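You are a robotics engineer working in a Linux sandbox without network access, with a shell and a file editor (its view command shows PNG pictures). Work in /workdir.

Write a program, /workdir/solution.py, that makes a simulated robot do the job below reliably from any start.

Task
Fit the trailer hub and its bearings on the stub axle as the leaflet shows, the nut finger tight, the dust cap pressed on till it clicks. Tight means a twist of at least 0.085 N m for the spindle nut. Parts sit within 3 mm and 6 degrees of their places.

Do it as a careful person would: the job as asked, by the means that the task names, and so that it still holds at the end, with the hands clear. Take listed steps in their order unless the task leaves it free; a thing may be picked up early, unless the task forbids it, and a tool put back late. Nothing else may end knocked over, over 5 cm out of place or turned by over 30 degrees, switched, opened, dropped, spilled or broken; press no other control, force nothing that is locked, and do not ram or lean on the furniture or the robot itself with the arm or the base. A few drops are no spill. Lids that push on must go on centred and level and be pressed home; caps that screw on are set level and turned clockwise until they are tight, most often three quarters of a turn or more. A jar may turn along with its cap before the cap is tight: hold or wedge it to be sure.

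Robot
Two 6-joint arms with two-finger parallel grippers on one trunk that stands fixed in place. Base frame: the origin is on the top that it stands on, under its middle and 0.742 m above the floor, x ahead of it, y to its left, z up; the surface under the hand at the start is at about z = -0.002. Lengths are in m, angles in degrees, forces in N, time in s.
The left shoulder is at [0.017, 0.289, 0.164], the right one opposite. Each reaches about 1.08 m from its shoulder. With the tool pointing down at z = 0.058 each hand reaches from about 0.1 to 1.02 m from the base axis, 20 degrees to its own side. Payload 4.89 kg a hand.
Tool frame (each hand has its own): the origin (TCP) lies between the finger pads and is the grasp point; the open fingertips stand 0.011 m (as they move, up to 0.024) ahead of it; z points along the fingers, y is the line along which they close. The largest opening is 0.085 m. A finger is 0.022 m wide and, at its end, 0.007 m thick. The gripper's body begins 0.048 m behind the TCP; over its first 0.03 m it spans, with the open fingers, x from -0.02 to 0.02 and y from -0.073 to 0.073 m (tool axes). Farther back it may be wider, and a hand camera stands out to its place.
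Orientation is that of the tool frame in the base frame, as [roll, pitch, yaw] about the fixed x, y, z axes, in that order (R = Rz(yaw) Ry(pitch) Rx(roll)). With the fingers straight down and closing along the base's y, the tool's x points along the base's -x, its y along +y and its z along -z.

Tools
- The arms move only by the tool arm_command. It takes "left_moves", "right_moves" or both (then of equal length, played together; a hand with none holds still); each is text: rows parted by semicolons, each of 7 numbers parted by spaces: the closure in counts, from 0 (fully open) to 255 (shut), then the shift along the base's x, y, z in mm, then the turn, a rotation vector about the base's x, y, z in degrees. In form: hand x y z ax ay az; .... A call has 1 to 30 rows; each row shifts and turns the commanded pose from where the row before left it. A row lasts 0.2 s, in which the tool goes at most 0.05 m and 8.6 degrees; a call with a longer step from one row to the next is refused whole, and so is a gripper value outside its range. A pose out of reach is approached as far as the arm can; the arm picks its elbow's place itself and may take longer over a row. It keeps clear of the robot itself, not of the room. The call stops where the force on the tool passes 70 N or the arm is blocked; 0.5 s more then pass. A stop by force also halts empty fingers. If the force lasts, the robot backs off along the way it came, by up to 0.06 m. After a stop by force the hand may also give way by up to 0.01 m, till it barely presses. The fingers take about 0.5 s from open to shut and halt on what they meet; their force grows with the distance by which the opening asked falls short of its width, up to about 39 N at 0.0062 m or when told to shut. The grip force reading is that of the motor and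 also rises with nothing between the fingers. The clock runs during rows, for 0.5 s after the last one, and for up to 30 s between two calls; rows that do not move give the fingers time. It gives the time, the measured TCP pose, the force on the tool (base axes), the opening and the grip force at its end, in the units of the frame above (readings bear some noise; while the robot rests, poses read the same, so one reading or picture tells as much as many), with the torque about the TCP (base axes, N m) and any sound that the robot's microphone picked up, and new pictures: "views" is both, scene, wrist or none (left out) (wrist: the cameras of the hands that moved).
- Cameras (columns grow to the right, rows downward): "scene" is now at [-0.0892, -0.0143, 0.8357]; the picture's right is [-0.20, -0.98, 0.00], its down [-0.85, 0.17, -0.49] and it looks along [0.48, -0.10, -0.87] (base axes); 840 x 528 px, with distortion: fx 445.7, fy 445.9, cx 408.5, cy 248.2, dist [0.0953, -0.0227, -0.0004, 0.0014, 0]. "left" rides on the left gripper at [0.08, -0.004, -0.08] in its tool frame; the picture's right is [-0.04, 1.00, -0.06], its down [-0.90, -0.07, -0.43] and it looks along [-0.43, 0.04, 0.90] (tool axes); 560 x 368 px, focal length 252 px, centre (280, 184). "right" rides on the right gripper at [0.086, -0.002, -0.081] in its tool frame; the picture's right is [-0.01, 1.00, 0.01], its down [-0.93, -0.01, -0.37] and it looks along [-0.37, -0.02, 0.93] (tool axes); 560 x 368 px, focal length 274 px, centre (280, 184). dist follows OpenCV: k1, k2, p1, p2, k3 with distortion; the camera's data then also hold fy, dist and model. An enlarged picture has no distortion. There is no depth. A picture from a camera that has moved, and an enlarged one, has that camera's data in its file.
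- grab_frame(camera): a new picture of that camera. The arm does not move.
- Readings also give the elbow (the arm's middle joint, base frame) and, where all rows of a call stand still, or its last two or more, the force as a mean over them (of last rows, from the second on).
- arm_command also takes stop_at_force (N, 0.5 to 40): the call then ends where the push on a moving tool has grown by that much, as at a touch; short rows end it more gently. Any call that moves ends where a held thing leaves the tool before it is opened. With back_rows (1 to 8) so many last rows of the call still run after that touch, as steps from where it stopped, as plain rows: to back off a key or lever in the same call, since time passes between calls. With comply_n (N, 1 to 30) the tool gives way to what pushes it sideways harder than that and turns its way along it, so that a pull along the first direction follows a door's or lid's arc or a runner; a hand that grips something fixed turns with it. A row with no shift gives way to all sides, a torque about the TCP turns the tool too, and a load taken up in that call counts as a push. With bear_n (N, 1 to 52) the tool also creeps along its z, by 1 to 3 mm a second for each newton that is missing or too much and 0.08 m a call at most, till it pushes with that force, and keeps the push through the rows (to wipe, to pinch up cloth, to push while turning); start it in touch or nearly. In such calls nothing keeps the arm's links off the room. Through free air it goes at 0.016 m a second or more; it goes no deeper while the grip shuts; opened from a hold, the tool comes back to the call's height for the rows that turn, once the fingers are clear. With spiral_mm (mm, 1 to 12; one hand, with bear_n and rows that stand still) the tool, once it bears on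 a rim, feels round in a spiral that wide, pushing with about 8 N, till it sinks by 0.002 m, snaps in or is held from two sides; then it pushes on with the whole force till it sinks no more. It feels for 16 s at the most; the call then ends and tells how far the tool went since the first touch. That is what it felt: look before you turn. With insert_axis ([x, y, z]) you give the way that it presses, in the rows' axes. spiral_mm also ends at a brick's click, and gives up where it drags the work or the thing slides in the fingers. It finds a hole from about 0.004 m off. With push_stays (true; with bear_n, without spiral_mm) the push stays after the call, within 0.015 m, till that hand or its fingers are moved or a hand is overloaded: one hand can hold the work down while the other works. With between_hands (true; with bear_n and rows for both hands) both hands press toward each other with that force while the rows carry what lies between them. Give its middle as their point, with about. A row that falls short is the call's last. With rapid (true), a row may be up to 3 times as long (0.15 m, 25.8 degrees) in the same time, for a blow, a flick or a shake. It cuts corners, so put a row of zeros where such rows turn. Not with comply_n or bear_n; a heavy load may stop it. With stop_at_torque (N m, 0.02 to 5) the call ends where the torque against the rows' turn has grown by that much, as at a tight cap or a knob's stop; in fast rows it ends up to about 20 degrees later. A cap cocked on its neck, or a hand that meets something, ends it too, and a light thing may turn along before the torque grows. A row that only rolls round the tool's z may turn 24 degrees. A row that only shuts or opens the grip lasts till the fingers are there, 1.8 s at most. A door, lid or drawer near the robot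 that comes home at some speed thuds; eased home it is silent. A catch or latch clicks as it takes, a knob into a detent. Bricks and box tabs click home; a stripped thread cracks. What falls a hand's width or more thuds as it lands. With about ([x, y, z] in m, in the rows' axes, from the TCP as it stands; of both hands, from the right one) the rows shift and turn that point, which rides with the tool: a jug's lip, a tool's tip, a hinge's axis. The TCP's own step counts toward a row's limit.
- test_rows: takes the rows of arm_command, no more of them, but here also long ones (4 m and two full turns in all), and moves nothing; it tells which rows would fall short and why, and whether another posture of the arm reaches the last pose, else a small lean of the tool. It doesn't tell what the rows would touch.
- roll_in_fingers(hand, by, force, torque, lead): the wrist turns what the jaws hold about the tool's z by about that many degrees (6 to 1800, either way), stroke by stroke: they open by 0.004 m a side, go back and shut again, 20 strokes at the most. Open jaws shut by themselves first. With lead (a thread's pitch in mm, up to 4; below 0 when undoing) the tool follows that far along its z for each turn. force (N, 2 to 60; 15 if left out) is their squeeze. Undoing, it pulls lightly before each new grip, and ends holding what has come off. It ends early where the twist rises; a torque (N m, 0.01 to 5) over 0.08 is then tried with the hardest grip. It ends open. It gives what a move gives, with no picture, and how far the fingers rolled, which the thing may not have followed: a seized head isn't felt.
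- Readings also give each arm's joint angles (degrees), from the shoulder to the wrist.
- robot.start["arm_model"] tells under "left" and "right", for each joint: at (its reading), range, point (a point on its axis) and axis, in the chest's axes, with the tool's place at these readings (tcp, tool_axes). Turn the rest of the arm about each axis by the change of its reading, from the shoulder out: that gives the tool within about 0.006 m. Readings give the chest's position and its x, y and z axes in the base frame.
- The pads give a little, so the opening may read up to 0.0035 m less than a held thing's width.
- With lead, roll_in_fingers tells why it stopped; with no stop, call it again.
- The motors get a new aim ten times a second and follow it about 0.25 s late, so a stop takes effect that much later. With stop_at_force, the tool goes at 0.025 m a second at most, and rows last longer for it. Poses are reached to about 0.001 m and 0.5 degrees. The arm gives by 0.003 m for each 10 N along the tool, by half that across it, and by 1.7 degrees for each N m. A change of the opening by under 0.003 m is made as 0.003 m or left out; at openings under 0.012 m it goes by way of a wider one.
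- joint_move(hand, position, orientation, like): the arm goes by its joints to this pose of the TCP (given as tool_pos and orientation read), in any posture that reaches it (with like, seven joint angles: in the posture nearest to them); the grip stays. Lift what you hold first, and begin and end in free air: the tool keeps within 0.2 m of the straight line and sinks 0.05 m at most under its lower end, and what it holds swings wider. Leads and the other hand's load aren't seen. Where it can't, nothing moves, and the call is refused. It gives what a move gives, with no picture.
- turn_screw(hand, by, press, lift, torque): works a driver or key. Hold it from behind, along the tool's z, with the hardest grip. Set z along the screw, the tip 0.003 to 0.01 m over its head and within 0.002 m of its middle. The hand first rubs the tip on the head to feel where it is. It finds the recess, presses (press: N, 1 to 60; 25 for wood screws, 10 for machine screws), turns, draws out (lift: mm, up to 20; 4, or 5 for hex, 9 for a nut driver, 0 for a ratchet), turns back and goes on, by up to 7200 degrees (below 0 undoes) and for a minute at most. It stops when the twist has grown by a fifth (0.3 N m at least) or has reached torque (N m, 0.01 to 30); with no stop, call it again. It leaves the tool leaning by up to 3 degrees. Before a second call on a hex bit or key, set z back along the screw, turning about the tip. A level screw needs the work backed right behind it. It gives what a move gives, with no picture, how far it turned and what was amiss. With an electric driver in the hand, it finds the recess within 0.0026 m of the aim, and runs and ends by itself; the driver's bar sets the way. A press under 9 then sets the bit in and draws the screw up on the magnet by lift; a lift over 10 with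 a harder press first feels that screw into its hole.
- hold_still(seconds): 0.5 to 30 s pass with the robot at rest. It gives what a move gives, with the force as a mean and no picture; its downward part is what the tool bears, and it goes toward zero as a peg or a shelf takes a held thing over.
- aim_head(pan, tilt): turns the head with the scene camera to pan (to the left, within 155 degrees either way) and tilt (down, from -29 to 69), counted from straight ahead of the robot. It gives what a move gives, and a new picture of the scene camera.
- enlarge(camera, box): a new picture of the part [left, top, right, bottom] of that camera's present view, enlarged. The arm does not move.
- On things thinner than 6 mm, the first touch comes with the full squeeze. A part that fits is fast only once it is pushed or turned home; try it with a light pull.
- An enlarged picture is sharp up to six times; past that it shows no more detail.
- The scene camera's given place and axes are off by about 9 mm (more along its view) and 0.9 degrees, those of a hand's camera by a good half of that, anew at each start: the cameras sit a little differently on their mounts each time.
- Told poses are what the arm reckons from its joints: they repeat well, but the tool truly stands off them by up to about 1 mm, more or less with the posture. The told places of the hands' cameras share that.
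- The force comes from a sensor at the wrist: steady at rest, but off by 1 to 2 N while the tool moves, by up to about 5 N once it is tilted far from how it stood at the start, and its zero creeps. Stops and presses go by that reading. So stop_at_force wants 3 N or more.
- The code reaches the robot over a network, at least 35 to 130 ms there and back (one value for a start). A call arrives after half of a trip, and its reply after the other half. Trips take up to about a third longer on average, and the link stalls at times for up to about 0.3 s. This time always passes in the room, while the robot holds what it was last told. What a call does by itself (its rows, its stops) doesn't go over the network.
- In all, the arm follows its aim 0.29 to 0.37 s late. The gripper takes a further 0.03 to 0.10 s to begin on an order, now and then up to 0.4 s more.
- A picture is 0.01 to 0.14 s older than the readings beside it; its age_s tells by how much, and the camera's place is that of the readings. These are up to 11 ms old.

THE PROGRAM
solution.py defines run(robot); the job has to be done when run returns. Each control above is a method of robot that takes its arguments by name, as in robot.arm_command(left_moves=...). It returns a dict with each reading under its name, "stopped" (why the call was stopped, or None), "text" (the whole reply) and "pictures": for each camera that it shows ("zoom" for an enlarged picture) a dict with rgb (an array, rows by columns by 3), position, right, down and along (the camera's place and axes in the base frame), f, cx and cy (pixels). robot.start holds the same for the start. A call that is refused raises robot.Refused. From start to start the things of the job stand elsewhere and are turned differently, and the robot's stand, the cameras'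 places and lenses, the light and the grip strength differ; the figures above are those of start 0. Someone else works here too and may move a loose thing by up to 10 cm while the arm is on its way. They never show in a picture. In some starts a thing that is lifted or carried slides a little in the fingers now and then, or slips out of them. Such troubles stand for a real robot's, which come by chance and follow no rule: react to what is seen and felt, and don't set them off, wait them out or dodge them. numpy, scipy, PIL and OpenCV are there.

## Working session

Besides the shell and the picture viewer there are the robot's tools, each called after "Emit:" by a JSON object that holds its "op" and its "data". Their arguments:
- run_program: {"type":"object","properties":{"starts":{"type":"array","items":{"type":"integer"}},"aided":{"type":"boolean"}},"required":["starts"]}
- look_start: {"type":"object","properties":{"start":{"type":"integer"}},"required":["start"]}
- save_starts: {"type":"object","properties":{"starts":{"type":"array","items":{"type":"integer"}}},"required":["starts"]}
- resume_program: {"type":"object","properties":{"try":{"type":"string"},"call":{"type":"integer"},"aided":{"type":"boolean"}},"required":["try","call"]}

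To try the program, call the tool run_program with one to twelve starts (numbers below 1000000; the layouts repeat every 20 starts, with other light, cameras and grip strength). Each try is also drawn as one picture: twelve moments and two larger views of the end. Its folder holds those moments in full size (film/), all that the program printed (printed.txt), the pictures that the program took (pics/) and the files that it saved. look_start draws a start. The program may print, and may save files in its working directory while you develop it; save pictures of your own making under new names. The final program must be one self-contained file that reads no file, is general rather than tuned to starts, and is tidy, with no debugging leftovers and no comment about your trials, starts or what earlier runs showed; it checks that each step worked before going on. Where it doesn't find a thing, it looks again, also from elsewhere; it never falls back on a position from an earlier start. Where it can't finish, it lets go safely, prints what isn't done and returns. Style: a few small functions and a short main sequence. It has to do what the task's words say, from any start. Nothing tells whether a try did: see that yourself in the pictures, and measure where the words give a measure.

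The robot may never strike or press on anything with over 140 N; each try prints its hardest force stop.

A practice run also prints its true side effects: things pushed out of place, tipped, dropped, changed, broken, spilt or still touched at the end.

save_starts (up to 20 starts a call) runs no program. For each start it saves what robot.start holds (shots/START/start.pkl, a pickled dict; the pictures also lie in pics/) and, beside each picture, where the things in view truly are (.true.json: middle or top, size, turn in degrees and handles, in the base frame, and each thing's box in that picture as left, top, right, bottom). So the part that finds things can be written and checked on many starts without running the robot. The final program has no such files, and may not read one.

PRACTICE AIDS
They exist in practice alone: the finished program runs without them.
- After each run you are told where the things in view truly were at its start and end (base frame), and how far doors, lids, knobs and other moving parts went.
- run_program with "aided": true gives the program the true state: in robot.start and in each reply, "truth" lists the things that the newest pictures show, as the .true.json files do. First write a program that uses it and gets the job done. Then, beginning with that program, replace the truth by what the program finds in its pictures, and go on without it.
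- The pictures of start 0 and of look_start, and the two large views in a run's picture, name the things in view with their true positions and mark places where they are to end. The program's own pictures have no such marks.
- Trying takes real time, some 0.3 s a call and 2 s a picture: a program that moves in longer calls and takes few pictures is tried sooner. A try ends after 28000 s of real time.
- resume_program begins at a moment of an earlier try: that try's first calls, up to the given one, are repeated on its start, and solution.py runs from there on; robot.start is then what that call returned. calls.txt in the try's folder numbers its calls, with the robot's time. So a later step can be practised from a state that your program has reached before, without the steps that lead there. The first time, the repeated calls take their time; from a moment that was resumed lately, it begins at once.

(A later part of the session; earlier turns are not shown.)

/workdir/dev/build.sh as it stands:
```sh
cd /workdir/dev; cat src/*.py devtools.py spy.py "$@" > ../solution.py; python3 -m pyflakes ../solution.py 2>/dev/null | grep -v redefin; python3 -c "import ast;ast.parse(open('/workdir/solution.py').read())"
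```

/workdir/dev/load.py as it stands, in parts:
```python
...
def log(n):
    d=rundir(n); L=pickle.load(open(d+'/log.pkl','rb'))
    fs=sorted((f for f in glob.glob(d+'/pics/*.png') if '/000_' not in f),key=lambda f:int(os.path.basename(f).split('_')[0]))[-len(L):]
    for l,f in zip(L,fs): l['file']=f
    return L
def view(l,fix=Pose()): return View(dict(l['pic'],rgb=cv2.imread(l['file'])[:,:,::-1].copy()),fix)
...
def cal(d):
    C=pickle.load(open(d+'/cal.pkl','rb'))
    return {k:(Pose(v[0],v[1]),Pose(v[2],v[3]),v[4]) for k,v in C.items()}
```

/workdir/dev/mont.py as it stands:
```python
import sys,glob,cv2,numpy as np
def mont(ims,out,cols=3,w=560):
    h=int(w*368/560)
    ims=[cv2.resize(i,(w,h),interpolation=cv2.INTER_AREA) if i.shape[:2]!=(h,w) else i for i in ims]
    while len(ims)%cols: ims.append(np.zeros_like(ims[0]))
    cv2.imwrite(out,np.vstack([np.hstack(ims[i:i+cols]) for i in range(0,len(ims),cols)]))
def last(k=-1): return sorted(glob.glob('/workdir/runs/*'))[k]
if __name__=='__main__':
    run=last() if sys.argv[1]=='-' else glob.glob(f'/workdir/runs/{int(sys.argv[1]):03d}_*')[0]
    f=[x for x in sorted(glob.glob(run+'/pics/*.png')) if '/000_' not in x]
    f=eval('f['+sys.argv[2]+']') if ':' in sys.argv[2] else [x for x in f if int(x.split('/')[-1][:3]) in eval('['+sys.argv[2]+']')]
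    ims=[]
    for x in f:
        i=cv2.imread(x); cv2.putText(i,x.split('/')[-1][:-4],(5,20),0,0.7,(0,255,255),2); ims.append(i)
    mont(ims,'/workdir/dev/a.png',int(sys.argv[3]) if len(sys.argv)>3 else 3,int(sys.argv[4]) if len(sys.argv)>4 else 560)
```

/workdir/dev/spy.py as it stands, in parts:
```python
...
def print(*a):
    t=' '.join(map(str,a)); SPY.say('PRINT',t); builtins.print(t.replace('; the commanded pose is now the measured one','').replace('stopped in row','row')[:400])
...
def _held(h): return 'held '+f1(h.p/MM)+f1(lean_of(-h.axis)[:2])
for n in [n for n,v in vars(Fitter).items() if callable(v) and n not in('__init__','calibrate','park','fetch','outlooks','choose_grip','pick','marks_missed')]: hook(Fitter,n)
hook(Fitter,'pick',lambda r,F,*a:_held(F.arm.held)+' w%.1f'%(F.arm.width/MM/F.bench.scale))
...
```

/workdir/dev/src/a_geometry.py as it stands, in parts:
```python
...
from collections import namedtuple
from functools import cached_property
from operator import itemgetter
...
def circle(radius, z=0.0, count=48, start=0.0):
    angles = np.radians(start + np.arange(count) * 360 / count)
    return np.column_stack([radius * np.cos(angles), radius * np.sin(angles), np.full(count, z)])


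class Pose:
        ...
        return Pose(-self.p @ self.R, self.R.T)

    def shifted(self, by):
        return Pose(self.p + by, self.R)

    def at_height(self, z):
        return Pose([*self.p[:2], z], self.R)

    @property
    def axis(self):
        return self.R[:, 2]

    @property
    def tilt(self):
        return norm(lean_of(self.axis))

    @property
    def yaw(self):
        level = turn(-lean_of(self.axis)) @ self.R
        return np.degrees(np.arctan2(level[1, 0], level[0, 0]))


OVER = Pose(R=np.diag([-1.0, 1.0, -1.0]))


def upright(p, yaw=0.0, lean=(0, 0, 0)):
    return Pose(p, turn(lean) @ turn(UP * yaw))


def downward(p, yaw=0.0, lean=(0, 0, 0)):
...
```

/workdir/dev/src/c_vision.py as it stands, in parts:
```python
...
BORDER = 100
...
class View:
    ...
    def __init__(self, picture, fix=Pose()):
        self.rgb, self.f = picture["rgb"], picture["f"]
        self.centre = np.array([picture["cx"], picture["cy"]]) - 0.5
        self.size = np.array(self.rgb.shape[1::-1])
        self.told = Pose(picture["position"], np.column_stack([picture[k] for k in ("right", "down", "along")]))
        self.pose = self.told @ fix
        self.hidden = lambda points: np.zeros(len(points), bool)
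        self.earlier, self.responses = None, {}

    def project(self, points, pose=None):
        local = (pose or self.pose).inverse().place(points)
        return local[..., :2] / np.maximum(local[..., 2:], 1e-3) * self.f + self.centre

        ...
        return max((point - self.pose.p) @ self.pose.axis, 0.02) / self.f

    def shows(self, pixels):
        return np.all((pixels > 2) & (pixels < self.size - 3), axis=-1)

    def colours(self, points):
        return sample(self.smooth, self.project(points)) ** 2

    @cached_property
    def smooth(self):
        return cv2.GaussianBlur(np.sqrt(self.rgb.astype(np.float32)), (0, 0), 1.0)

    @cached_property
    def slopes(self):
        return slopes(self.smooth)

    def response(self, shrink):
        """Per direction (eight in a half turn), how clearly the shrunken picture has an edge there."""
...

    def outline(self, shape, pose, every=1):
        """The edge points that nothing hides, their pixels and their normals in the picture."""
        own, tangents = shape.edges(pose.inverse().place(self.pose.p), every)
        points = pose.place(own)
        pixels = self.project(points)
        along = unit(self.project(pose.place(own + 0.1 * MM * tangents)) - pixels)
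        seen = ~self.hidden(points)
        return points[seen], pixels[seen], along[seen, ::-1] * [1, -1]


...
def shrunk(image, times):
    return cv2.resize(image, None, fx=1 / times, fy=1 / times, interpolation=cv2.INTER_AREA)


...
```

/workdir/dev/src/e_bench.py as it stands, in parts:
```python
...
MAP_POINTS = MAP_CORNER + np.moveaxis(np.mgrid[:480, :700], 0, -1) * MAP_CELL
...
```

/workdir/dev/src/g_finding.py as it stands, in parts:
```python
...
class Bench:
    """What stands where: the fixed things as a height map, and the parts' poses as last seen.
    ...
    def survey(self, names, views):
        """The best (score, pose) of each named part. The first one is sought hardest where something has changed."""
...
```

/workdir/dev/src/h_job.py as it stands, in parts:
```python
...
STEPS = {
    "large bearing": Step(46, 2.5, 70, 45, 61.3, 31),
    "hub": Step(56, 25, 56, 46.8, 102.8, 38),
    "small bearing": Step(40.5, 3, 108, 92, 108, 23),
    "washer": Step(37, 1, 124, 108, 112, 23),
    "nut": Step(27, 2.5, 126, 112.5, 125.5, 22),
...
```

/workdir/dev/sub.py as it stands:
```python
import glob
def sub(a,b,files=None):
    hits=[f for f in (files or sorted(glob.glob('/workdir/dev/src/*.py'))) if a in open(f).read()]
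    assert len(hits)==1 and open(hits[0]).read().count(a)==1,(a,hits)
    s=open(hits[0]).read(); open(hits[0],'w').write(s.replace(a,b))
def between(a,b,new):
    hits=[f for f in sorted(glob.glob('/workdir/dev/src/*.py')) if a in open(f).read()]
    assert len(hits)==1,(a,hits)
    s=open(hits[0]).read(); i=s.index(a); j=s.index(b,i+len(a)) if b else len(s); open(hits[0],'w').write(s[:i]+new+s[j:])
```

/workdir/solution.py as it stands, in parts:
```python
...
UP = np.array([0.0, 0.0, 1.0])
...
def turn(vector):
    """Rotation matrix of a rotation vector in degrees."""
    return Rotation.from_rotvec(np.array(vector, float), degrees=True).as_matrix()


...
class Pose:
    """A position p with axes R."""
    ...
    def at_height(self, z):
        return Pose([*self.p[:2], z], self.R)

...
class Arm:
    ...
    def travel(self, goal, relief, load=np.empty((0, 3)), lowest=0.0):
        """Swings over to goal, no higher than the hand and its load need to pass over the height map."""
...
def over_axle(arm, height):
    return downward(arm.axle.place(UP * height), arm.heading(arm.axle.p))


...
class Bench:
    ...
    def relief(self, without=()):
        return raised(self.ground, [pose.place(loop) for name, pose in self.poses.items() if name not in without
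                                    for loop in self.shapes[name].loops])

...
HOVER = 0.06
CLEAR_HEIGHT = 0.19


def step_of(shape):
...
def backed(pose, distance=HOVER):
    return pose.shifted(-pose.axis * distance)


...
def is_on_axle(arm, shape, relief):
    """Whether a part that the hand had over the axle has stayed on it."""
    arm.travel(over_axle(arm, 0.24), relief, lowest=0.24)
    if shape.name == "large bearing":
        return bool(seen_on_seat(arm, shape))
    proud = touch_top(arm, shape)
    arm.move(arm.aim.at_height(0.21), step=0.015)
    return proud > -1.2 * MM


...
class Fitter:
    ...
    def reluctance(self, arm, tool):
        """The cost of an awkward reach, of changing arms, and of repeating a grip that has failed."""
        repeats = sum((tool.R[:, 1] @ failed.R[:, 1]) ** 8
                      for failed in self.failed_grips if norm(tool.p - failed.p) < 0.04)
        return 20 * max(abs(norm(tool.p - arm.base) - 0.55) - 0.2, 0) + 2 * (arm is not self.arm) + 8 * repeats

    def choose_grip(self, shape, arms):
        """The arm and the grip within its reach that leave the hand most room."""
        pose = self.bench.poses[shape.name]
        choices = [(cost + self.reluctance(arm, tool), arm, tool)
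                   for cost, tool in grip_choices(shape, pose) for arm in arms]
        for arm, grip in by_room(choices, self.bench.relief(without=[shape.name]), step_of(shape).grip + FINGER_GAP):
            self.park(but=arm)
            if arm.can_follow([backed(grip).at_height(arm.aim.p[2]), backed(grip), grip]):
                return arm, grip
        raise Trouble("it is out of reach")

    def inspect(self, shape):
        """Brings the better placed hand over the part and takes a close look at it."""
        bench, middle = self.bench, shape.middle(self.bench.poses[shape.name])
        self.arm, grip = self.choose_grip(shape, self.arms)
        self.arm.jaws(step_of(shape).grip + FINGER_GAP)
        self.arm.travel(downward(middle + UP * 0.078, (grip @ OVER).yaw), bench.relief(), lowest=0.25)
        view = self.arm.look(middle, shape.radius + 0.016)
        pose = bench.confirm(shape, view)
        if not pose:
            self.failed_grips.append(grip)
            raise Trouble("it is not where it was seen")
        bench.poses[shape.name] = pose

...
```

```bash
cd /workdir/runs; for d in 033*; do echo $d $(stat -c %y $d/solution.py | cut -c12-19) $(stat -c %y $d/trace.txt | cut -c12-19) $(grep -c reluctance $d/trace.txt) $(grep -v '^#' $d/trace.txt | tail -n1 | cut -c1-50) "|" $(grep -v 'reluctance' $d/trace.txt | tail -n1 | cut -c1-50) $(cat $d/printed.txt | tail -n2); done; cd ../dev; python3 st.py 33 42 43 45 48 50 51 53
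```

```text
033_start42 15:38:37 17:17:48 4452 651 (27.2) enlarge {'camera': 'right', 'box': [2 | # fit inspect:retainer retainer 0.53 [-0.2 -1.3 -0
033_start43 15:39:05 17:17:48 3802 593 (32.8) enlarge {'camera': 'left', 'box': [18 | # fit inspect:retainer retainer 0.68 [-223.0 33.4
033_start45 15:39:05 17:17:48 3686 589 (28.9) enlarge {'camera': 'left', 'box': [22 | # fit inspect:retainer retainer 0.42 [-0.8 -0.1 -0
033_start46 15:39:03 17:31:02 8374 1131 (0.9) grab_frame {'camera': 'scene'} -> | # real 6718 s, 592 MB
033_start48 15:38:37 17:17:47 4098 664 (18.4) enlarge {'camera': 'left', 'box': [19 | # fit inspect:nut retainer 0.30 [169.2 137.6 -15.7
033_start50 15:38:37 16:07:37 2948 668 1434.3 (0.9) arm_command r n4 g0 [-0.3, -0.8, | # > inspect:washer
033_start51 15:39:04 16:40:03 4228 635 1708.1 (14.0) arm_command r n8 g186 [0.0, 0.0, | # > inspect:retainer
033_start53 15:38:37 16:40:35 3642 595 1505.7 (32.0) arm_command r n8 g191 [0.0, 0.0, | # > inspect:retainer
42:
  @113 large [0.392, -0.152, 0.007] 180 r167: put@137 put@161
  @254 hub [0.393, 0.166, 0.02] 0 r168:
  @343 small [0.548, -0.088, -0.001] 180 r229: put@368 inspect@386 notthere([0.192, 0.081, -0.001], 0);
  @466 washer [0.331, -0.108, -0.008] 0 r115:
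  @537 nut [0.129, -0.11, -0.003] 0 r240:
  @630 retainer [0.545, -0.269, 0.01] 90 r344:
43:
  @115 large [0.25, 0.249, 0.002] 0 r274:
  @190 hub [0.234, 0.132, 0.023] 0 r173:
  @279 small [0.232, -0.202, 0.002] 0 r210:
  @359 washer [0.278, -0.172, 0.004] 0 r165:
  @434 nut [0.193, 0.006, 0.008] 90 r135: put@461
  @570 retainer [0.495, -0.321, 0.002] 0 r350:
45:
  @112 large [0.137, -0.215, 0.005] 0 r362:
  @187 hub [0.5, 0.029, 0.024] 0 r175:
  @275 small [0.494, -0.056, 0.005] 0 r214:
  @372 washer [0.341, -0.01, 0.0] 0 r98:
  @441 nut [0.088, 0.161, 0.004] 180 r258:
  @541 retainer [0.122, -0.109, 0.011] 136 r290: put@566
48:
  @112 large [0.212, -0.361, 0.013] 103 r479: put@138 inspect@159 notthere([0.196, 0.117, 0.0], 180); pick@188 noclose([0.197, 0.204, 0.0], 180); put@245 put@272 inspect@341 REACH([0.463, 0.352, 0.019], 0);
  @446 hub [0.468, 0.296, 0.019] 0 r227:
  @532 small [0.223, 0.106, 0.0] 0 r149:
  @612 washer [0.193, 0.09, -0.006] 0 r179:
50:
  @187 hub [0.201, 0.268, 0.019] 0 r144:
  @277 small [0.256, 0.054, 0.008] 0 r157:
  @360 washer [0.286, 0.084, -0.005] 0 r117: inspect@398 notthere([0.286, 0.084, -0.005], 0); pick@492 met; pick@586 met;
51:
  @183 hub [0.262, 0.115, 0.022] 0 r153:
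  @278 small [0.324, -0.135, 0.001] 180 r106: put@303 inspect@322 notthere([0.173, -0.011, 0.001], 0);
  @420 washer [0.277, -0.16, 0.002] 23 r135: thread_on@448 the held thing left the tool([0.432, -0.199, -0.003], 174); thread_on@550 the held thing left the tool([0.375, -0.136, 0.0], 0);
53:
  @115 large [0.39, -0.012, 0.1] 60 r125: put@139 put@164 inspect@224 notthere([0.334, 0.269, 0.027], 0);
  @270 hub [0.337, 0.255, 0.027] 0 r147:
  @363 small [0.418, -0.134, 0.018] 8 r251:
  @446 washer [0.385, -0.089, 0.009] 0 r201:
  @517 nut [0.541, -0.176, 0.006] 180 r337:
```

```bash
cd /workdir/dev; sed -i "s/'choose_grip','pick','marks_missed'/'choose_grip','pick','marks_missed','reluctance'/" spy.py; sed -i '/reluctance/d' ../runs/033*/trace.txt; cat > e.py <<'E'
from sub import *
sub('from functools import cached_property','from functools import lru_cache')
sub('self.earlier, self.responses = None, {}','self.earlier = None')
between('''    @cached_property
    def smooth''','    def outline','''    @property
    @lru_cache(maxsize=3)
    def smooth(self):
        return cv2.GaussianBlur(np.sqrt(self.rgb.astype(np.float32)), (0, 0), 1.0)

    @property
    @lru_cache(maxsize=2)
    def slopes(self):
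        return slopes(self.smooth)

    @lru_cache(maxsize=14)
    def response(self, shrink):
        """Per direction (eight in a half turn), how clearly the shrunken picture has an edge there."""
        across, down, grain = slopes(shrunk(self.smooth, shrink))
        xx, xy, yy = (np.einsum("ijk,ijk->ij", *pair) for pair in ((across, across), (across, down), (down, down)))
        gain = 255 / (xx + yy + (5 * grain) ** 2)
        straight, diagonal = (xx - yy) * gain, 2 * xy * gain
        maps = [np.uint8(np.maximum(straight * cos + diagonal * sin, 0)) for cos, sin, _ in circle(1, count=8).tolist()]
        return np.pad(maps, ((0, 0), (BORDER, BORDER), (BORDER, BORDER)))

''')
E
python3 e.py; cat > t6.py <<'E'
from load import *
import resource
cv2.setNumThreads(1)
d='/workdir/runs/028_start30'; L=log(d); C=cal(d); fix,ax,s=C['scene']; m=lambda:resource.getrusage(0).ru_maxrss//1024
print(m()); B=Bench(view([l for l in L if l['tag']=='calibrate:'][-1],fix),ax,s); print(m())
V=[view(l,fix) for l in [l for l in L if l['tag'].startswith('search')][:9]]
t=time.process_time(); R=B.survey(list(STEPS),V); print(m(),time.process_time()-t,[round(r[0],2) for r in R.values()])
E
python3 t6.py; cd ../runs; awk '/^392 /{p=1} /^590 /{p=0} p' 033_start50/trace.txt | grep -B2 "TROUBLE\|inspect:washer washer\|survey cpu" | grep -v "^--\|> survey\|g0\|large" | cut -c1-210; grep "< calibrate" 033_start50/trace.txt | cut -c1-100; grep -B6 "^341 " 033_start48/trace.txt | cut -c1-420
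```

```text
108
138
252 26.666452659999997 [0.57, 0.57, 0.55, 0.54, 0.51, 0.48, 0.33]
# fit inspect:washer small bearing 0.07 [-36.6 -107.4 -72.8] t82.8/0
# fit inspect:washer washer 0.10 [0.5 0.2 -0.7] t0.0/0
# fit inspect:washer nut 0.10 [-231.1 208.1 7.3] t71.6/0 y11.7
# fit inspect:washer retainer 0.07 [-173.2 106.2 4.2] t0.0/0
# TROUBLE inspect:washer it is not where it was seen ([0.286, 0.084, -0.005], 0)
# < survey cpu12.1 nut 0.60 [1.5 0.1 -1.0] t0.0/0 y-0.5 | cap 0.49 [1.5 -0.2 -3.5] t0.0/0 | ret 0.45 [2.0 0.0 -2.3] t0.0/0 | was 0.25 [-0.3 -0.5 0.8] t9.4/0
# < survey cpu5.5 nut 0.72 [0.2 0.7 -1.2] t0.0/0 y0.1 | ret 0.54 [0.2 -0.3 -2.7] t0.0/0 | cap 0.45 [-0.4 -1.1 -3.6] t0.0/0 | was 0.25 [-0.9 -0.7 -3.4] t0.0/0
# < survey cpu5.6 nut 0.59 [2.0 0.7 -0.2] t19.6/0 y0.3 | ret 0.56 [0.5 1.0 -2.3] t0.0/0 | cap 0.34 [0.2 -2.8 2.5] t7.1/0 | was 0.20 [-0.2 0.9 -3.1] t0.0/0
# < survey cpu6.3 nut 0.58 [-0.2 0.6 -1.2] t0.0/0 y-0.2 | ret 0.57 [-0.7 -0.3 -2.8] t0.0/0 | cap 0.36 [-1.6 -1.5 -4.0] t0.0/0 | was 0.30 [-0.7 -0.3 -3.1] t0.0/0
# < survey cpu5.5 ret 0.61 [0.6 0.5 -2.5] t0.0/0 | nut 0.61 [1.5 0.3 -0.9] t0.0/0 y-0.0 | cap 0.30 [2.6 -3.6 2.8] t10.2/0 | was 0.21 [0.3 0.5 -3.1] t0.0/0
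# fit inspect:washer small bearing 0.27 [-36.8 -107.8 -105.4] t0.0/0
# fit inspect:washer washer 0.61 [0.6 0.5 -0.7] t0.0/0
491 1072.6 (2.5) arm_command r n16 g117 [23.6, -37.8, 1.6, 33.6, 1.7, 57.3]  -> [0.3084, 0.0451, 0.0716] [-179.5, 29.9, -60.0] [-0.4, 1.1, -0.2] [-0.09, -0.08, -0.03] 0.0464  
492 1078.8 (3.9) arm_command r n30 g117 [-15.4, 26.7, -53.5, 0.0, 0.0, 0.0] {'stop_at_force': 4} -> [0.2958, 0.069, 0.0249] [-179.5, 29.9, -60.0] [-0.6, 0.3, 0.6] [-0.01, -0.06, -0.06] 0.0464 stopped in row 28 
# TROUBLE pick:washer the fingers met something beside it ([0.286, 0.084, -0.005], 0)
# < survey cpu11.7 nut 0.61 [1.5 0.1 -1.0] t0.0/0 y-0.7 | cap 0.48 [1.5 -0.2 -3.5] t0.0/0 | ret 0.46 [2.0 0.0 -2.3] t0.0/0 | was 0.17 [-0.2 -0.5 0.8] t10.4/0
# < survey cpu4.8 nut 0.71 [0.4 0.7 -1.1] t0.0/0 y0.2 | ret 0.54 [0.5 -0.3 -2.6] t0.0/0 | cap 0.42 [-0.2 -1.0 -3.7] t0.0/0 | was 0.17 [-0.6 -0.9 -3.4] t0.0/0
# < survey cpu5.1 ret 0.58 [0.3 1.0 -2.4] t0.0/0 | nut 0.57 [2.0 0.7 -0.2] t20.7/0 y-0.1 | cap 0.39 [-0.1 -2.7 2.5] t7.6/0
# < survey cpu6.3 ret 0.58 [-0.9 -0.5 -2.8] t0.0/0 | nut 0.57 [-0.5 0.5 -1.2] t0.0/0 y-0.4 | cap 0.35 [-1.9 -1.4 -4.1] t0.0/0 | was 0.20 [-0.8 -0.3 -3.1] t0.0/0
# < survey cpu5.1 nut 0.60 [1.1 0.3 -0.9] t0.0/0 y-0.0 | ret 0.58 [0.2 0.5 -2.5] t0.0/0
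# fit inspect:washer small bearing 0.27 [-36.1 -108.5 -105.8] t0.0/0
# fit inspect:washer washer 0.57 [0.5 0.2 -0.5] t0.0/0
585 1275.1 (1.5) arm_command r n10 g117 [1.3, 0.5, 6.8, 0.0, 0.0, -45.0]  -> [0.2867, 0.0845, 0.0774] [180.0, 0.0, 179.7] [0.0, 0.5, -0.8] [-0.04, -0.01, -0.03] 0.046  
586 1281.4 (3.8) arm_command r n30 g117 [0.0, 0.0, -61.8, 0.0, 0.0, 0.0] {'stop_at_force': 4} -> [0.2871, 0.085, 0.0221] [180.0, 0.0, 179.7] [-0.2, 0.7, 0.6] [-0.11, -0.05, -0.02] 0.0464 stopped in row 29 (righ
# TROUBLE pick:washer the fingers met something beside it ([0.286, 0.084, -0.005], 0)
# < calibrate cpu2.2 left [324.0 194.6 -8.0] yaw -1.7 s 0.9509 true [(0.952, -0.007)]
# < calibrate cpu2.1 right [324.7 194.7 -8.2] yaw -1.8 s 0.9540 true [(0.952, -0.007)]
# < calibrate cpu5.2 [546.6 123.6 -8.2]
# fit seen_on_seat:large bearing large bearing 0.38 [-0.6 -0.1 -0.7] t0.0/0
# > fit:hub
# > pick:hub
# > inspect:hub
339  (0.2) test_rows r n4 g0 [89.2, 262.2, -144.1, 0.0, 0.0, 10.6]  ->   ['every row is in reach']
340 714.9 (1.0) arm_command r n3 g63 [0.0, 0.0, 0.0, 0.0, 0.0, 0.0]  -> [0.3712, 0.091, 0.1807] [179.9, 0.0, -133.6] [0.3, 1.2, -0.4] [-0.16, 0.06, 0.01] 0.0644  
341 718.7 (2.4) arm_command r n18 g63 [89.2, 262.2, 69.4, 0.0, 0.0, 10.6]  -> [0.4571, 0.3423, 0.2494] [180.0, 0.1, -123.4] [0.5, 0.6, -0.6] [-0.09, 0.07, -0.01] 0.0644  ['right hand out of reach, approached as far as the arm can: row 15 (row 15: joint 3 at its end (1 is at the shoulder); short by 0.011 m and 0.0 degrees)']
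```

```bash
cd /workdir/dev; cat > e.py <<'E'
from sub import *
sub('repeats = sum((tool.R[:, 1] @ failed.R[:, 1]) ** 8','repeats = sum(max(tool.R[:, 1] @ failed.R[:, 1], 0) ** 8')
sub('''        self.failed_grips.append(grip)
        arm.travel''','''        self.failed_grips += [grip, grip @ Pose(R=turn(UP * 180))]
        arm.travel''')
sub('backed(grip).at_height(arm.aim.p[2]), backed(grip), grip]','backed(grip).at_height(TRAVEL_HEIGHT), backed(grip), grip]')
sub('bench.relief(), lowest=0.25)','bench.relief(), lowest=TRAVEL_HEIGHT)')
sub('arm.travel(over_axle(arm, 0.24), relief, lowest=0.24)','arm.travel(over_axle(arm, TRAVEL_HEIGHT), relief, lowest=TRAVEL_HEIGHT)')
sub('CLEAR_HEIGHT = 0.19\n','CLEAR_HEIGHT = 0.19\nTRAVEL_HEIGHT = 0.25\n')
sub('@lru_cache(maxsize=14)','@lru_cache(maxsize=12)')
E
python3 e.py; sh build.sh monkey.py; grep -c SEED=2 ../solution.py
```

```text
1
```

Emit:
{"op": "run_program", "data": {"starts": [42,43,45,48,50,51,53,58], "aided": true}}

```text
start 42: the program ran to its end; ended at 1660 s after 700 calls; force stops 0; side effects: none; picture: runs/034_start42/film.png
truly, at the start (base frame, m): large taper bearing middle [0.364, -0.233, 0.007], turned 98.0 degrees; trailer hub middle [0.418, 0.161, 0.02], turned 113.0 degrees; small taper bearing middle [0.585, -0.118, -0.001], turned 32.0 degrees; thrust washer middle [0.315, -0.176, 0.01], turned -85.0 degrees; nut retainer middle [0.517, -0.22, -0.001], turned 135.0 degrees; spindle nut middle [0.225, -0.187, -0.003], turned -13.0 degrees; dust cap middle [0.359, 0.304, 0.015], turned -95.0 degrees; leaflet middle [0.665, 0.169, 0.114], turned -84.0 degrees; axle seal box middle [0.646, 0.476, 0.009], turned -66.0 degrees
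truly, at the end (base frame, m): trailer hub middle [0.339, 0.007, 0.07], turned 95.0 degrees; small taper bearing middle [0.339, 0.007, 0.098], turned 58.0 degrees; thrust washer middle [0.338, 0.007, 0.108], turned -175.0 degrees; nut retainer middle [0.339, 0.007, 0.124], turned 139.0 degrees; dust cap middle [0.339, 0.007, 0.117], turned -63.0 degrees

start 43: the program ran to its end; ended at 2450 s after 1020 calls; force stops 0; side effects: none; picture: runs/034_start43/film.png
truly, at the start (base frame, m): large taper bearing middle [0.291, 0.142, 0.002], turned 143.0 degrees; trailer hub middle [0.166, 0.261, 0.023], turned -66.0 degrees; small taper bearing middle [0.226, -0.151, 0.002], turned 71.0 degrees; thrust washer middle [0.299, -0.197, 0.014], turned -86.0 degrees; nut retainer middle [0.495, -0.321, 0.002], turned 160.0 degrees; spindle nut middle [0.196, 0.026, 0.001], turned 20.0 degrees; dust cap middle [0.434, 0.153, 0.018], turned 21.0 degrees; leaflet middle [0.67, -0.053, 0.117], turned -92.0 degrees
truly, at the end (base frame, m): trailer hub middle [0.327, -0.014, 0.071], turned -176.0 degrees; small taper bearing middle [0.327, -0.015, 0.097], turned 166.0 degrees; thrust washer middle [0.327, -0.014, 0.107], turned 61.0 degrees; nut retainer middle [0.327, -0.015, 0.122], turned 139.0 degrees; dust cap middle [0.327, -0.014, 0.115], turned 119.0 degrees

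start 45: the program ran to its end; ended at 1726 s after 1431 calls; force stops 0; side effects: none; picture: runs/034_start45/film.png
truly, at the start (base frame, m): large taper bearing middle [0.333, -0.202, 0.013], turned 172.0 degrees; trailer hub middle [0.479, 0.032, 0.024], turned -69.0 degrees; small taper bearing middle [0.491, -0.119, 0.005], turned -137.0 degrees; thrust washer middle [0.35, -0.089, 0.008], turned -104.0 degrees; nut retainer middle [0.249, -0.219, 0.01], turned 152.0 degrees; spindle nut middle [0.17, -0.012, 0.004], turned -82.0 degrees; dust cap middle [0.327, 0.253, 0.02], turned 58.0 degrees; leaflet middle [0.685, 0.018, 0.124], turned -87.0 degrees
truly, at the end (base frame, m): large taper bearing middle [0.049, -0.291, 0.018], turned -81.0 degrees; trailer hub middle [0.479, 0.032, 0.024], turned -69.0 degrees; small taper bearing middle [0.491, -0.119, 0.005], turned -137.0 degrees; thrust washer middle [0.35, -0.089, 0.008], turned -104.0 degrees; nut retainer middle [0.249, -0.219, 0.01], turned 152.0 degrees; spindle nut middle [0.17, -0.012, 0.004], turned -82.0 degrees; dust cap middle [0.327, 0.253, 0.02], turned 58.0 degrees
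Stopped, because the large bearing could not be fitted. Not fitted: large bearing, hub, small bearing, washer, nut, retainer, cap.

start 48: the program ran to its end; ended at 1740 s after 717 calls; force stops 0; side effects: none; picture: runs/034_start48/film.png
truly, at the start (base frame, m): large taper bearing middle [0.16, -0.192, 0.0], turned -129.0 degrees; trailer hub middle [0.463, 0.352, 0.019], turned 146.0 degrees; small taper bearing middle [0.16, -0.029, 0.0], turned -112.0 degrees; thrust washer middle [0.312, -0.084, 0.012], turned -96.0 degrees; nut retainer middle [0.354, -0.186, 0.008], turned 1.0 degrees; spindle nut middle [0.519, -0.047, -0.002], turned 47.0 degrees; dust cap middle [0.513, 0.22, 0.014], turned 10.0 degrees; leaflet middle [0.737, 0.069, 0.132], turned -98.0 degrees
truly, at the end (base frame, m): trailer hub middle [0.372, 0.09, 0.063], turned 174.0 degrees; small taper bearing middle [0.372, 0.091, 0.087], turned -88.0 degrees; thrust washer middle [0.372, 0.09, 0.096], turned 5.0 degrees; nut retainer middle [0.372, 0.09, 0.11], turned 48.0 degrees; spindle nut middle [0.372, 0.091, 0.105], turned -37.0 degrees; dust cap middle [0.372, 0.09, 0.104], turned -2.0 degrees

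start 50: the program ran to its end; ended at 2810 s after 1277 calls; force stops 0; side effects: hub inner was dropped, not set down; hub outer was dropped, not set down; picture: runs/034_start50/film.png
truly, at the start (base frame, m): large taper bearing middle [0.238, -0.227, 0.0], turned 130.0 degrees; trailer hub middle [0.195, 0.291, 0.019], turned -72.0 degrees; small taper bearing middle [0.249, -0.073, 0.008], turned -136.0 degrees; thrust washer middle [0.278, 0.016, 0.013], turned -92.0 degrees; nut retainer middle [0.454, -0.019, 0.0], turned -73.0 degrees; spindle nut middle [0.515, -0.128, -0.001], turned -147.0 degrees; dust cap middle [0.254, 0.1, 0.015], turned 150.0 degrees; leaflet middle [0.64, 0.152, 0.126], turned -82.0 degrees
truly, at the end (base frame, m): trailer hub middle [0.325, 0.195, 0.064], turned -2.0 degrees; small taper bearing middle [0.325, 0.195, 0.088], turned -169.0 degrees; thrust washer middle [0.293, 0.082, -0.005], turned 84.0 degrees; nut retainer middle [0.454, -0.019, 0.0], turned -73.0 degrees; spindle nut middle [0.515, -0.128, -0.001], turned -147.0 degrees; dust cap middle [0.252, 0.097, 0.015], turned 140.0 degrees; leaflet middle [0.64, 0.152, 0.126], turned -82.0 degrees
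Stopped, because the washer could not be fitted. Not fitted: washer, nut, retainer, cap.

start 51: the program ran to its end; ended at 1865 s after 791 calls; force stops 0; side effects: none; picture: runs/034_start51/film.png
truly, at the start (base frame, m): large taper bearing middle [0.347, -0.185, 0.009], turned -121.0 degrees; trailer hub middle [0.213, 0.207, 0.022], turned 148.0 degrees; small taper bearing middle [0.46, -0.129, 0.001], turned 53.0 degrees; thrust washer middle [0.266, -0.207, 0.013], turned -92.0 degrees; nut retainer middle [0.195, -0.137, 0.001], turned 150.0 degrees; spindle nut middle [0.343, -0.274, 0.007], turned -166.0 degrees; dust cap middle [0.42, 0.13, 0.017], turned -99.0 degrees; leaflet middle [0.622, -0.022, 0.118], turned -89.0 degrees
truly, at the end (base frame, m): large taper bearing middle [0.312, -0.028, 0.048], turned 158.0 degrees; trailer hub middle [0.313, -0.028, 0.071], turned 87.0 degrees; small taper bearing middle [0.313, -0.028, 0.097], turned 146.0 degrees; thrust washer middle [0.313, -0.028, 0.108], turned -127.0 degrees; nut retainer middle [0.313, -0.028, 0.123], turned 149.0 degrees; spindle nut middle [0.313, -0.028, 0.117], turned -148.0 degrees; dust cap middle [0.313, -0.028, 0.117], turned 173.0 degrees

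start 53: the program ran to its end; ended at 1895 s after 816 calls; force stops 0; side effects: none; picture: runs/034_start53/film.png
truly, at the start (base frame, m): large taper bearing middle [0.413, -0.041, 0.015], turned -42.0 degrees; trailer hub middle [0.25, 0.27, 0.027], turned -9.0 degrees; small taper bearing middle [0.527, -0.205, 0.007], turned -72.0 degrees; thrust washer middle [0.394, -0.117, 0.009], turned -95.0 degrees; nut retainer middle [0.566, -0.115, 0.007], turned 9.0 degrees; spindle nut middle [0.526, 0.009, 0.006], turned 87.0 degrees; dust cap middle [0.456, 0.29, 0.022], turned -151.0 degrees; leaflet middle [0.72, 0.038, 0.141], turned -90.0 degrees
truly, at the end (base frame, m): large taper bearing middle [0.365, 0.11, 0.051], turned 61.0 degrees; trailer hub middle [0.365, 0.109, 0.073], turned 6.0 degrees; small taper bearing middle [0.365, 0.11, 0.097], turned -37.0 degrees; thrust washer middle [0.365, 0.109, 0.107], turned -65.0 degrees; nut retainer middle [0.364, 0.11, 0.121], turned 65.0 degrees; spindle nut middle [0.365, 0.11, 0.116], turned 73.0 degrees; dust cap middle [0.365, 0.11, 0.115], turned -96.0 degrees

start 58: the program ran to its end; ended at 1938 s after 832 calls; force stops 0; side effects: none; picture: runs/034_start58/film.png
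truly, at the start (base frame, m): large taper bearing middle [0.365, -0.187, 0.015], turned 80.0 degrees; trailer hub middle [0.29, 0.241, 0.026], turned -168.0 degrees; small taper bearing middle [0.544, -0.044, 0.007], turned -134.0 degrees; thrust washer middle [0.325, -0.081, 0.019], turned -83.0 degrees; nut retainer middle [0.215, -0.049, 0.007], turned 117.0 degrees; spindle nut middle [0.449, -0.203, 0.014], turned 104.0 degrees; dust cap middle [0.296, 0.401, 0.022], turned -100.0 degrees; leaflet middle [0.619, 0.272, 0.14], turned -81.0 degrees
truly, at the end (base frame, m): trailer hub middle [0.344, 0.102, 0.071], turned -173.0 degrees; small taper bearing middle [0.344, 0.102, 0.095], turned -122.0 degrees; thrust washer middle [0.344, 0.102, 0.105], turned 141.0 degrees; nut retainer middle [0.344, 0.102, 0.118], turned 126.0 degrees; dust cap middle [0.344, 0.102, 0.112], turned -115.0 degrees
```

```bash
cd /workdir/dev; python3 st.py 34 | grep -v "[0-9]:$\|XX" ; grep -h "# real" ../runs/034*/trace.txt | tr '\n' ' '
```

```text
  @113 large [0.344, -0.166, 0.144] 66 r173: put@137 put@164
  @598 cap [0.357, 0.194, 0.018] 91 r188: put@627 inspect@645 notthere([0.179, -0.042, 0.015], 0);
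  END lar 2/1/0 hub 1/1/0 sma 1/1/0 was 1/1/180 nut 1/1/180 ret 1/1/0 cap 1/1/0 yaw -0.3
  @113 large [0.163, 0.125, 0.002] 180 r215: put@139 put@160
  @644 cap [0.566, 0.099, 0.02] 91 r266: pick@672 met([0.566, 0.099, 0.02], 91); pick@771 met; pick@870 HANDMET; put@969
  END lar 1/-0/0 hub 1/0/0 sma 1/1/0 was 1/0/180 nut 1/0/0 ret 1/1/0 cap 1/0/0 yaw 0.1
  @110 large [0.049, -0.291, 0.018] 103 r475: inspect@221 outofreach([0.049, -0.291, 0.018], 103); inspect@393 outofreach; inspect@572 outofreach; inspect@751 outofreach; inspect@934 outofreach; inspect@1105 outofreach; inspect@1189 notthere; inspect@1249 notthere; inspect@1428 outofreach; fit@1430 the large could not be fitted;
  END lar 475/-30/103 hub 154/-45/0 sma 259/-88/0 was 178/-94/0 nut 193/-107/0 ret 319/-106/18 cap 165/-90/0 yaw 19.2
  @418 nut [0.456, -0.079, -0.002] 0 r189: put@444
  @612 cap [0.614, 0.165, 0.014] 180 r254: put@639 put@666
  END lar 1/1/0 hub 1/1/0 sma 1/1/0 was 1/1/180 nut 1/1/0 ret 1/1/0 cap 1/1/0 yaw 0.2
  @114 large [0.341, -0.049, 0.008] 180 r244: put@139 put@162 set_down@167 HANDMET([0.147, 0.133, 0.029], 12); put@167
  @336 small [0.205, 0.063, 0.0] 180 r178: put@361 set_down@370 the held thing left the tool([0.195, 0.058, 0.057], 180); put@403
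  @486 washer [0.293, 0.082, -0.005] 0 r117: pick@509 met([0.293, 0.082, -0.005], 0); pick@603 met; pick@697 met; pick@793 met; pick@890 met; pick@985 met; pick@1080 met; inspect@1173 notthere; pick@1271 met; fit@1276 the washer could not be fitted;
  END lar 1/1/0 hub 1/1/0 sma 1/1/0 was 117/-102/0 nut 374/-107/0 ret 250/-111/0 cap 122/-90/0 yaw -0.3
  @280 small [0.302, -0.146, 0.005] 167 r117: put@305 put@329
  @601 retainer [0.22, -0.096, 0.088] 15 r114: put@626 put@648
  @714 cap [0.352, 0.184, 0.02] 91 r216: put@741
  END lar 1/1/0 hub 2/1/0 sma 2/1/0 was 2/1/0 nut 2/1/180 ret 2/1/0 cap 2/2/0 yaw -1.0
  @113 large [0.351, 0.009, 0.02] 103 r103: put@137
  @548 retainer [0.393, -0.135, 0.015] 180 r247: put@574 put@603 inspect@664 notthere([0.424, 0.37, 0.022], 0);
  @707 cap [0.263, 0.294, 0.022] 180 r210: put@733 put@762
  END lar 1/0/0 hub 2/1/0 sma 1/0/0 was 2/0/0 nut 1/1/0 ret 1/0/0 cap 1/1/0 yaw -0.7
  @111 large [0.351, -0.145, 0.015] 180 r247: put@135 set_down@140 HANDMET([0.183, 0.086, 0.043], 102); put@140 set_down@144 HANDMET([0.183, 0.085, 0.043], 101); put@144 set_down@148 HANDMET([0.183, 0.085, 0.042], 101); put@148 inspect@168 notthere([0.159, 0.097, 0.02], 103); put@198
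  @610 retainer [0.221, 0.016, 0.007] 180 r150: put@635 put@660
  @729 cap [0.371, 0.359, 0.022] 180 r258: put@758 put@781
  END lar 0/1/0 hub 0/1/0 sma 0/1/0 was 0/1/180 nut 0/0/0 ret 0/0/0 cap 0/0/0 yaw 0.3
# real 1388 s, 308 MB # real 2120 s, 324 MB # real 1974 s, 338 MB # real 1477 s, 292 MB # real 2446 s, 340 MB # real 1569 s, 299 MB # real 1555 s, 323 MB # real 1674 s, 293 MB 
```

```bash
cd /workdir/runs; grep -h -E "^(138|139|140|143|144|150|151|152) " 034_start58/trace.txt | cut -c1-225; echo; grep -h -E "^(167|369|370) " 034_start50/trace.txt | cut -c1-225; echo; grep -h -E "^(509|603|697|793|890|985) " 034_start50/trace.txt | sed -E 's/.*-> //' | cut -c1-75; echo; grep -h -E "^(672|771|870) " 034_start43/trace.txt | sed -E 's/.*-> //' | cut -c1-75; for s in 50 51 42; do echo $s $(grep -h "thud" 034_start$s/trace.txt | sed -E 's/^([0-9]+).*-> \[[^,]*,[^,]*, ([0-9.]*)\].*/\1:\2/' | tr '\n' ' '); done; cd ../dev; cat > t7.py <<'E'
from load import *
ims=[]
for st,n,k in ((50,'washer',1),(43,'cap',1)):
    d='/workdir/runs/034_start%d'%st; L=log(d); C=cal(d); fix,ax,s=C['scene']
    B=Bench(view([l for l in L if l['tag']=='calibrate:'][-1],fix),ax,s)
    l=[l for l in L if l['tag']=='inspect:'+n][k]; v=view(l,C[l['camera']][0]); c=np.array(l['truth'][n]['centre'])
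    h=min((view(x,fix) for x in L if x['camera']=='scene' and 0<l['n']-x['n']<22 and 'zoom' in x['file']),key=lambda v:abs(v.project(c)/v.size-.5).max())
    for v in (v,h):
        im=v.rgb[:,:,::-1].copy(); m=(B.ground>B.z+0.004); e=m&~ndimage.binary_erosion(m)
        for u in v.project(np.column_stack([MAP_POINTS[e],B.ground[e]])): cv2.circle(im,tuple(np.clip(u,-999,9999).astype(int).tolist()),1,(0,0,255),-1)
        ims.append(im)
mont(ims,'a.png',2,560)
E
python3 t7.py
```

```text
138  (0.4) test_rows r n4 g255 [-149.9, 251.5, -64.9, -59.6, 54.1, 23.3]  ->   ['every row is in reach']
139 295.6 (3.2) arm_command r n19 g255 [-149.9, 251.5, -32.0, -60.0, 53.9, 22.7]  -> [0.1901, 0.1002, 0.0591] [-179.6, -68.3, -118.0] [1.8, 0.6, 0.4] [0.05, -0.05, -0.24] 0.0437  
140 297.2 (1.3) arm_command r n4 g255 [0.0, 0.0, -12.9, 0.0, 0.0, 0.0] {'stop_at_force': 6} -> [0.1904, 0.1003, 0.0492] [-179.7, -68.1, -117.8] [1.7, 0.2, -0.1] [0.02, -0.01, -0.24] 0.0437 stopped in row 4 (right hand): the f
143 301.8 (1.5) arm_command r n7 g255 [-26.0, -49.4, -4.2, 0.0, 0.0, 0.0]  -> [0.1904, 0.1003, 0.0673] [179.9, -68.6, -117.5] [1.6, 0.8, 0.1] [0.0, -0.02, -0.21] 0.0437  
144 303.9 (1.5) arm_command r n6 g255 [0.0, 0.0, -21.1, 0.0, 0.0, 0.0] {'stop_at_force': 6} -> [0.1904, 0.1004, 0.0493] [179.9, -68.6, -117.5] [1.5, 0.4, 0.2] [0.04, -0.03, -0.21] 0.0437 stopped in row 6 (right hand): the for
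150  (0.1) test_rows r n2 g255 [-26.0, -49.4, -44.8, 0.0, 0.0, 0.0]  ->   ['every row is in reach']
151 315.0 (1.6) arm_command r n7 g255 [-26.0, -49.4, -3.7, 0.0, 0.0, 0.0]  -> [0.1903, 0.1, 0.0672] [179.9, -68.6, -117.5] [1.8, 0.6, 0.0] [0.0, -0.01, -0.24] 0.0437  
152 316.9 (1.4) arm_command r n6 g255 [0.0, 0.0, -21.1, 0.0, 0.0, 0.0] {'stop_at_force': 6} -> [0.1903, 0.0998, 0.0462] [179.9, -68.6, -117.5] [1.9, 0.6, 0.4] [0.05, -0.03, -0.24] 0.0437  

167 366.6 (1.7) arm_command r n5 g255 [0.0, 0.0, -16.4, 0.0, 0.0, 0.0] {'stop_at_force': 6} -> [0.1504, 0.1398, 0.0333] [180.0, -59.5, -112.1] [0.3, -1.8, -2.3] [-0.03, 0.13, -0.08] 0.0424 stopped in row 5 (right hand): the f
369  (0.1) test_rows r n4 g255 [-42.4, 84.3, -60.8, -69.1, 55.4, 25.4]  ->   ['every row is in reach']
370 816.7 (3.6) arm_command r n21 g255 [-42.4, 84.3, -40.8, -69.6, 55.1, 24.9]  -> [0.1558, 0.1292, 0.0393] [-168.8, -63.4, -124.0] [0.5, -1.4, -1.3] [-0.06, 0.14, -0.07] 0.0 stopped in row 17 (right hand): the held thing lef

[0.2938, 0.0822, 0.0225] [179.9, 0.2, 179.6] [0.5, -0.2, 0.1] [0.03, 0.04, 
[0.2935, 0.0827, 0.0223] [-179.9, 0.4, -45.3] [-0.1, 0.3, 0.9] [-0.04, -0.0
[0.2941, 0.0819, 0.0222] [-179.9, 0.2, -179.6] [0.3, 0.2, 0.2] [-0.04, 0.06
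[0.2938, 0.0818, 0.0223] [-179.9, 0.0, -45.2] [0.3, 0.7, -0.3] [-0.07, 0.03
[0.2939, 0.0811, 0.0582] [179.7, 0.3, -119.6] [0.5, 0.3, 0.4] [-0.04, 0.05,
[0.2938, 0.0818, 0.0219] [-179.9, 0.0, -165.2] [-0.1, -0.1, 0.0] [0.0, 0.0,

[0.5637, 0.083, 0.0493] [-179.9, 31.1, -92.3] [2.8, -2.0, -0.1] [0.27, 0.37
[0.5642, 0.0842, 0.0478] [180.0, 31.1, -92.3] [1.8, -1.8, -0.1] [0.24, 0.23
[0.6009, 0.0831, 0.1531] [149.8, 9.7, -97.4] [1.5, -1.1, -1.2] [0.16, 0.31,
50 104:0.136 232:0.1466 326:0.1414 477:0.1189
51 102:0.1442 417:0.1331 489:0.1486 705:0.1303
42 103:0.1486 229:0.1255 316:0.1066 466:0.1291
```

View /workdir/dev/a.png

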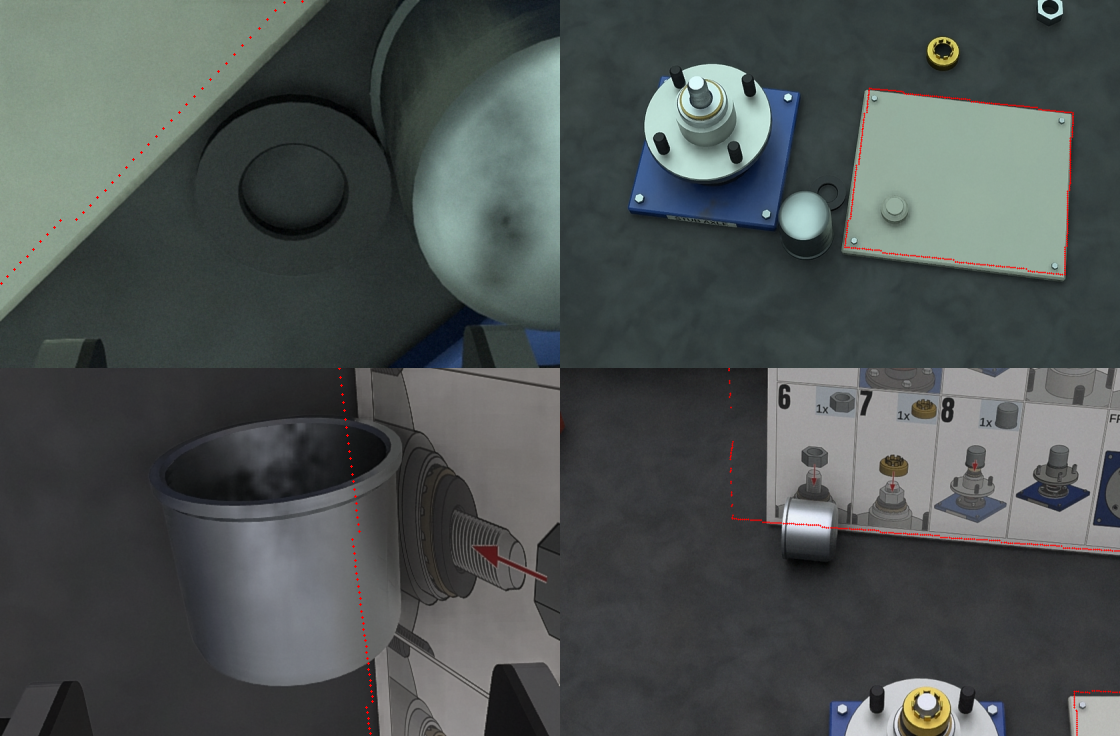

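```bash
cd /workdir/runs; grep -l "dropped" */*.txt | head; for s in 50 58; do echo == $s; grep -B1 -A12 "< slide_on" 034_start$s/trace.txt | grep -B1 "< slide_on\|< touch_top" | grep -v "^--\|< slide" | sed -E 's/\(.*-> //' | cut -c1-110 | head -9; done; grep -n "heard" 034_start50/trace.txt | sed -E 's/^[0-9]+:([0-9]+).*heard/\1/' | cut -c1-20 | tr '\n' ' '; awk '/^167 /{p=1} /^174 /{p=0} p' 034_start50/trace.txt | cut -c1-200
```

```text
== 50
199 436.6 [0.3249, 0.195, 0.0728] [179.8, 0.0, -124.6] [-0.5, -0.8, 1.1] [0.02, -0.03, -0.04] 0.0415 stopped i
278 627.2 [0.3249, 0.1946, 0.0812] [-179.6, 0.3, -91.7] [0.3, 1.2, -9.2] [-0.1, -0.03, -0.01] 0.0532 stopped i
438 970.2 [0.3247, 0.1948, 0.1175] [179.9, -0.1, -124.2] [-0.3, 0.1, 0.1] [0.0, -0.08, -0.01] 0.0379 stopped i
448 984.9 [0.3248, 0.1948, 0.1316] [179.9, -0.2, -124.2] [-0.1, -0.6, 2.5] [0.05, 0.01, -0.02] 0.0216  
# < touch_top cpu0.0 small bearing 12.3
== 58
230 509.6 [0.3437, 0.1028, 0.08] [-179.7, 0.1, -130.9] [-0.7, -0.3, 0.5] [0.0, -0.05, 0.0] 0.043 stopped in ro
309 697.3 [0.3442, 0.1019, 0.0874] [179.6, -0.2, -173.2] [-0.1, -0.4, 3.0] [-0.02, 0.13, 0.02] 0.0536  
395 886.5 [0.3436, 0.1026, 0.1245] [179.8, 0.0, -130.8] [-0.2, 0.0, 0.4] [0.03, -0.03, -0.01] 0.0381 stopped i
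405 901.5 [0.3432, 0.1022, 0.139] [179.8, 0.0, -130.8] [-0.3, -0.6, 2.6] [0.05, 0.01, -0.01] 0.0224  
# < touch_top cpu0.0 small bearing 12.7
480 1069.2 [0.3441, 0.1015, 0.1261] [-179.8, 0.1, -130.9] [0.0, 0.1, 1.1] [0.01, 0.0, 0.01] 0.0353 stopped in 
490 1084.1 [0.3441, 0.1019, 0.1303] [-179.8, 0.1, -130.9] [-0.3, -0.3, 3.1] [0.01, 0.03, 0.03] 0.0217  
# < touch_top cpu0.0 washer 0.1
550 1216.8 [0.344, 0.1027, 0.1397] [179.8, 0.0, -130.5] [-0.1, 0.3, 0.7] [-0.06, -0.01, 0.02] 0.0297 stopped i
104: thud'] 232: thud'] 326: thud'] 477: thud'] 167 366.6 (1.7) arm_command r n5 g255 [0.0, 0.0, -16.4, 0.0, 0.0, 0.0] {'stop_at_force': 6} -> [0.1504, 0.1398, 0.0333] [180.0, -59.5, -112.1] [0.3, -1.8, -2.3] [-0.03, 0.13, -0.08] 0.0424 stopped in 
# TROUBLE set_down:large bearing the hand has met something ([0.147, 0.133, 0.029], 12)
# PRINT The large bearing: the hand has met something
# > free_hand:large bearing
# > set_down:large bearing
168 368.8 (2.1) arm_command r n8 g255 [19.5, 48.2, 30.0, 0.0, 0.0, 0.0]  -> [0.1697, 0.1881, 0.063] [-179.6, -60.0, -112.5] [0.7, -1.1, -3.0] [-0.17, 0.19, -0.1] 0.0424  
169  (0.5) test_rows r n2 g255 [-19.5, -48.2, -57.1, 0.0, 0.0, 0.0]  ->   ['every row is in reach']
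170 371.0 (2.0) arm_command r n7 g255 [-19.5, -48.2, -14.3, 0.0, 0.0, 0.0]  -> [0.1503, 0.1395, 0.0489] [-179.6, -60.0, -112.5] [0.3, -1.0, -2.2] [-0.08, 0.17, -0.05] 0.0424  
171 372.9 (1.9) arm_command r n6 g255 [0.0, 0.0, -22.8, 0.0, 0.0, 0.0] {'stop_at_force': 6} -> [0.15, 0.1398, 0.0259] [-179.6, -60.0, -112.5] [-0.1, -1.0, -2.1] [-0.09, 0.09, 0.01] 0.0424  
172 374.3 (1.1) arm_command r n4 g255 [0.0, 0.0, 0.0, 0.0, 0.0, 0.0]  -> [0.15, 0.1398, 0.026] [-179.6, -60.0, -112.5] [-0.1, -1.1, -2.1] [-0.07, 0.1, -0.01] 0.0424  
173 376.9 (2.1) arm_command r n21 g255 [0.0, 0.0, -30.0, 0.0, 0.0, 0.0] {'stop_at_force': 4} -> [0.1498, 0.1396, 0.0144] [-179.6, -60.0, -112.5] [0.0, -1.6, -0.5] [0.07, 0.09, -0.03] 0.0424 stopped in
```

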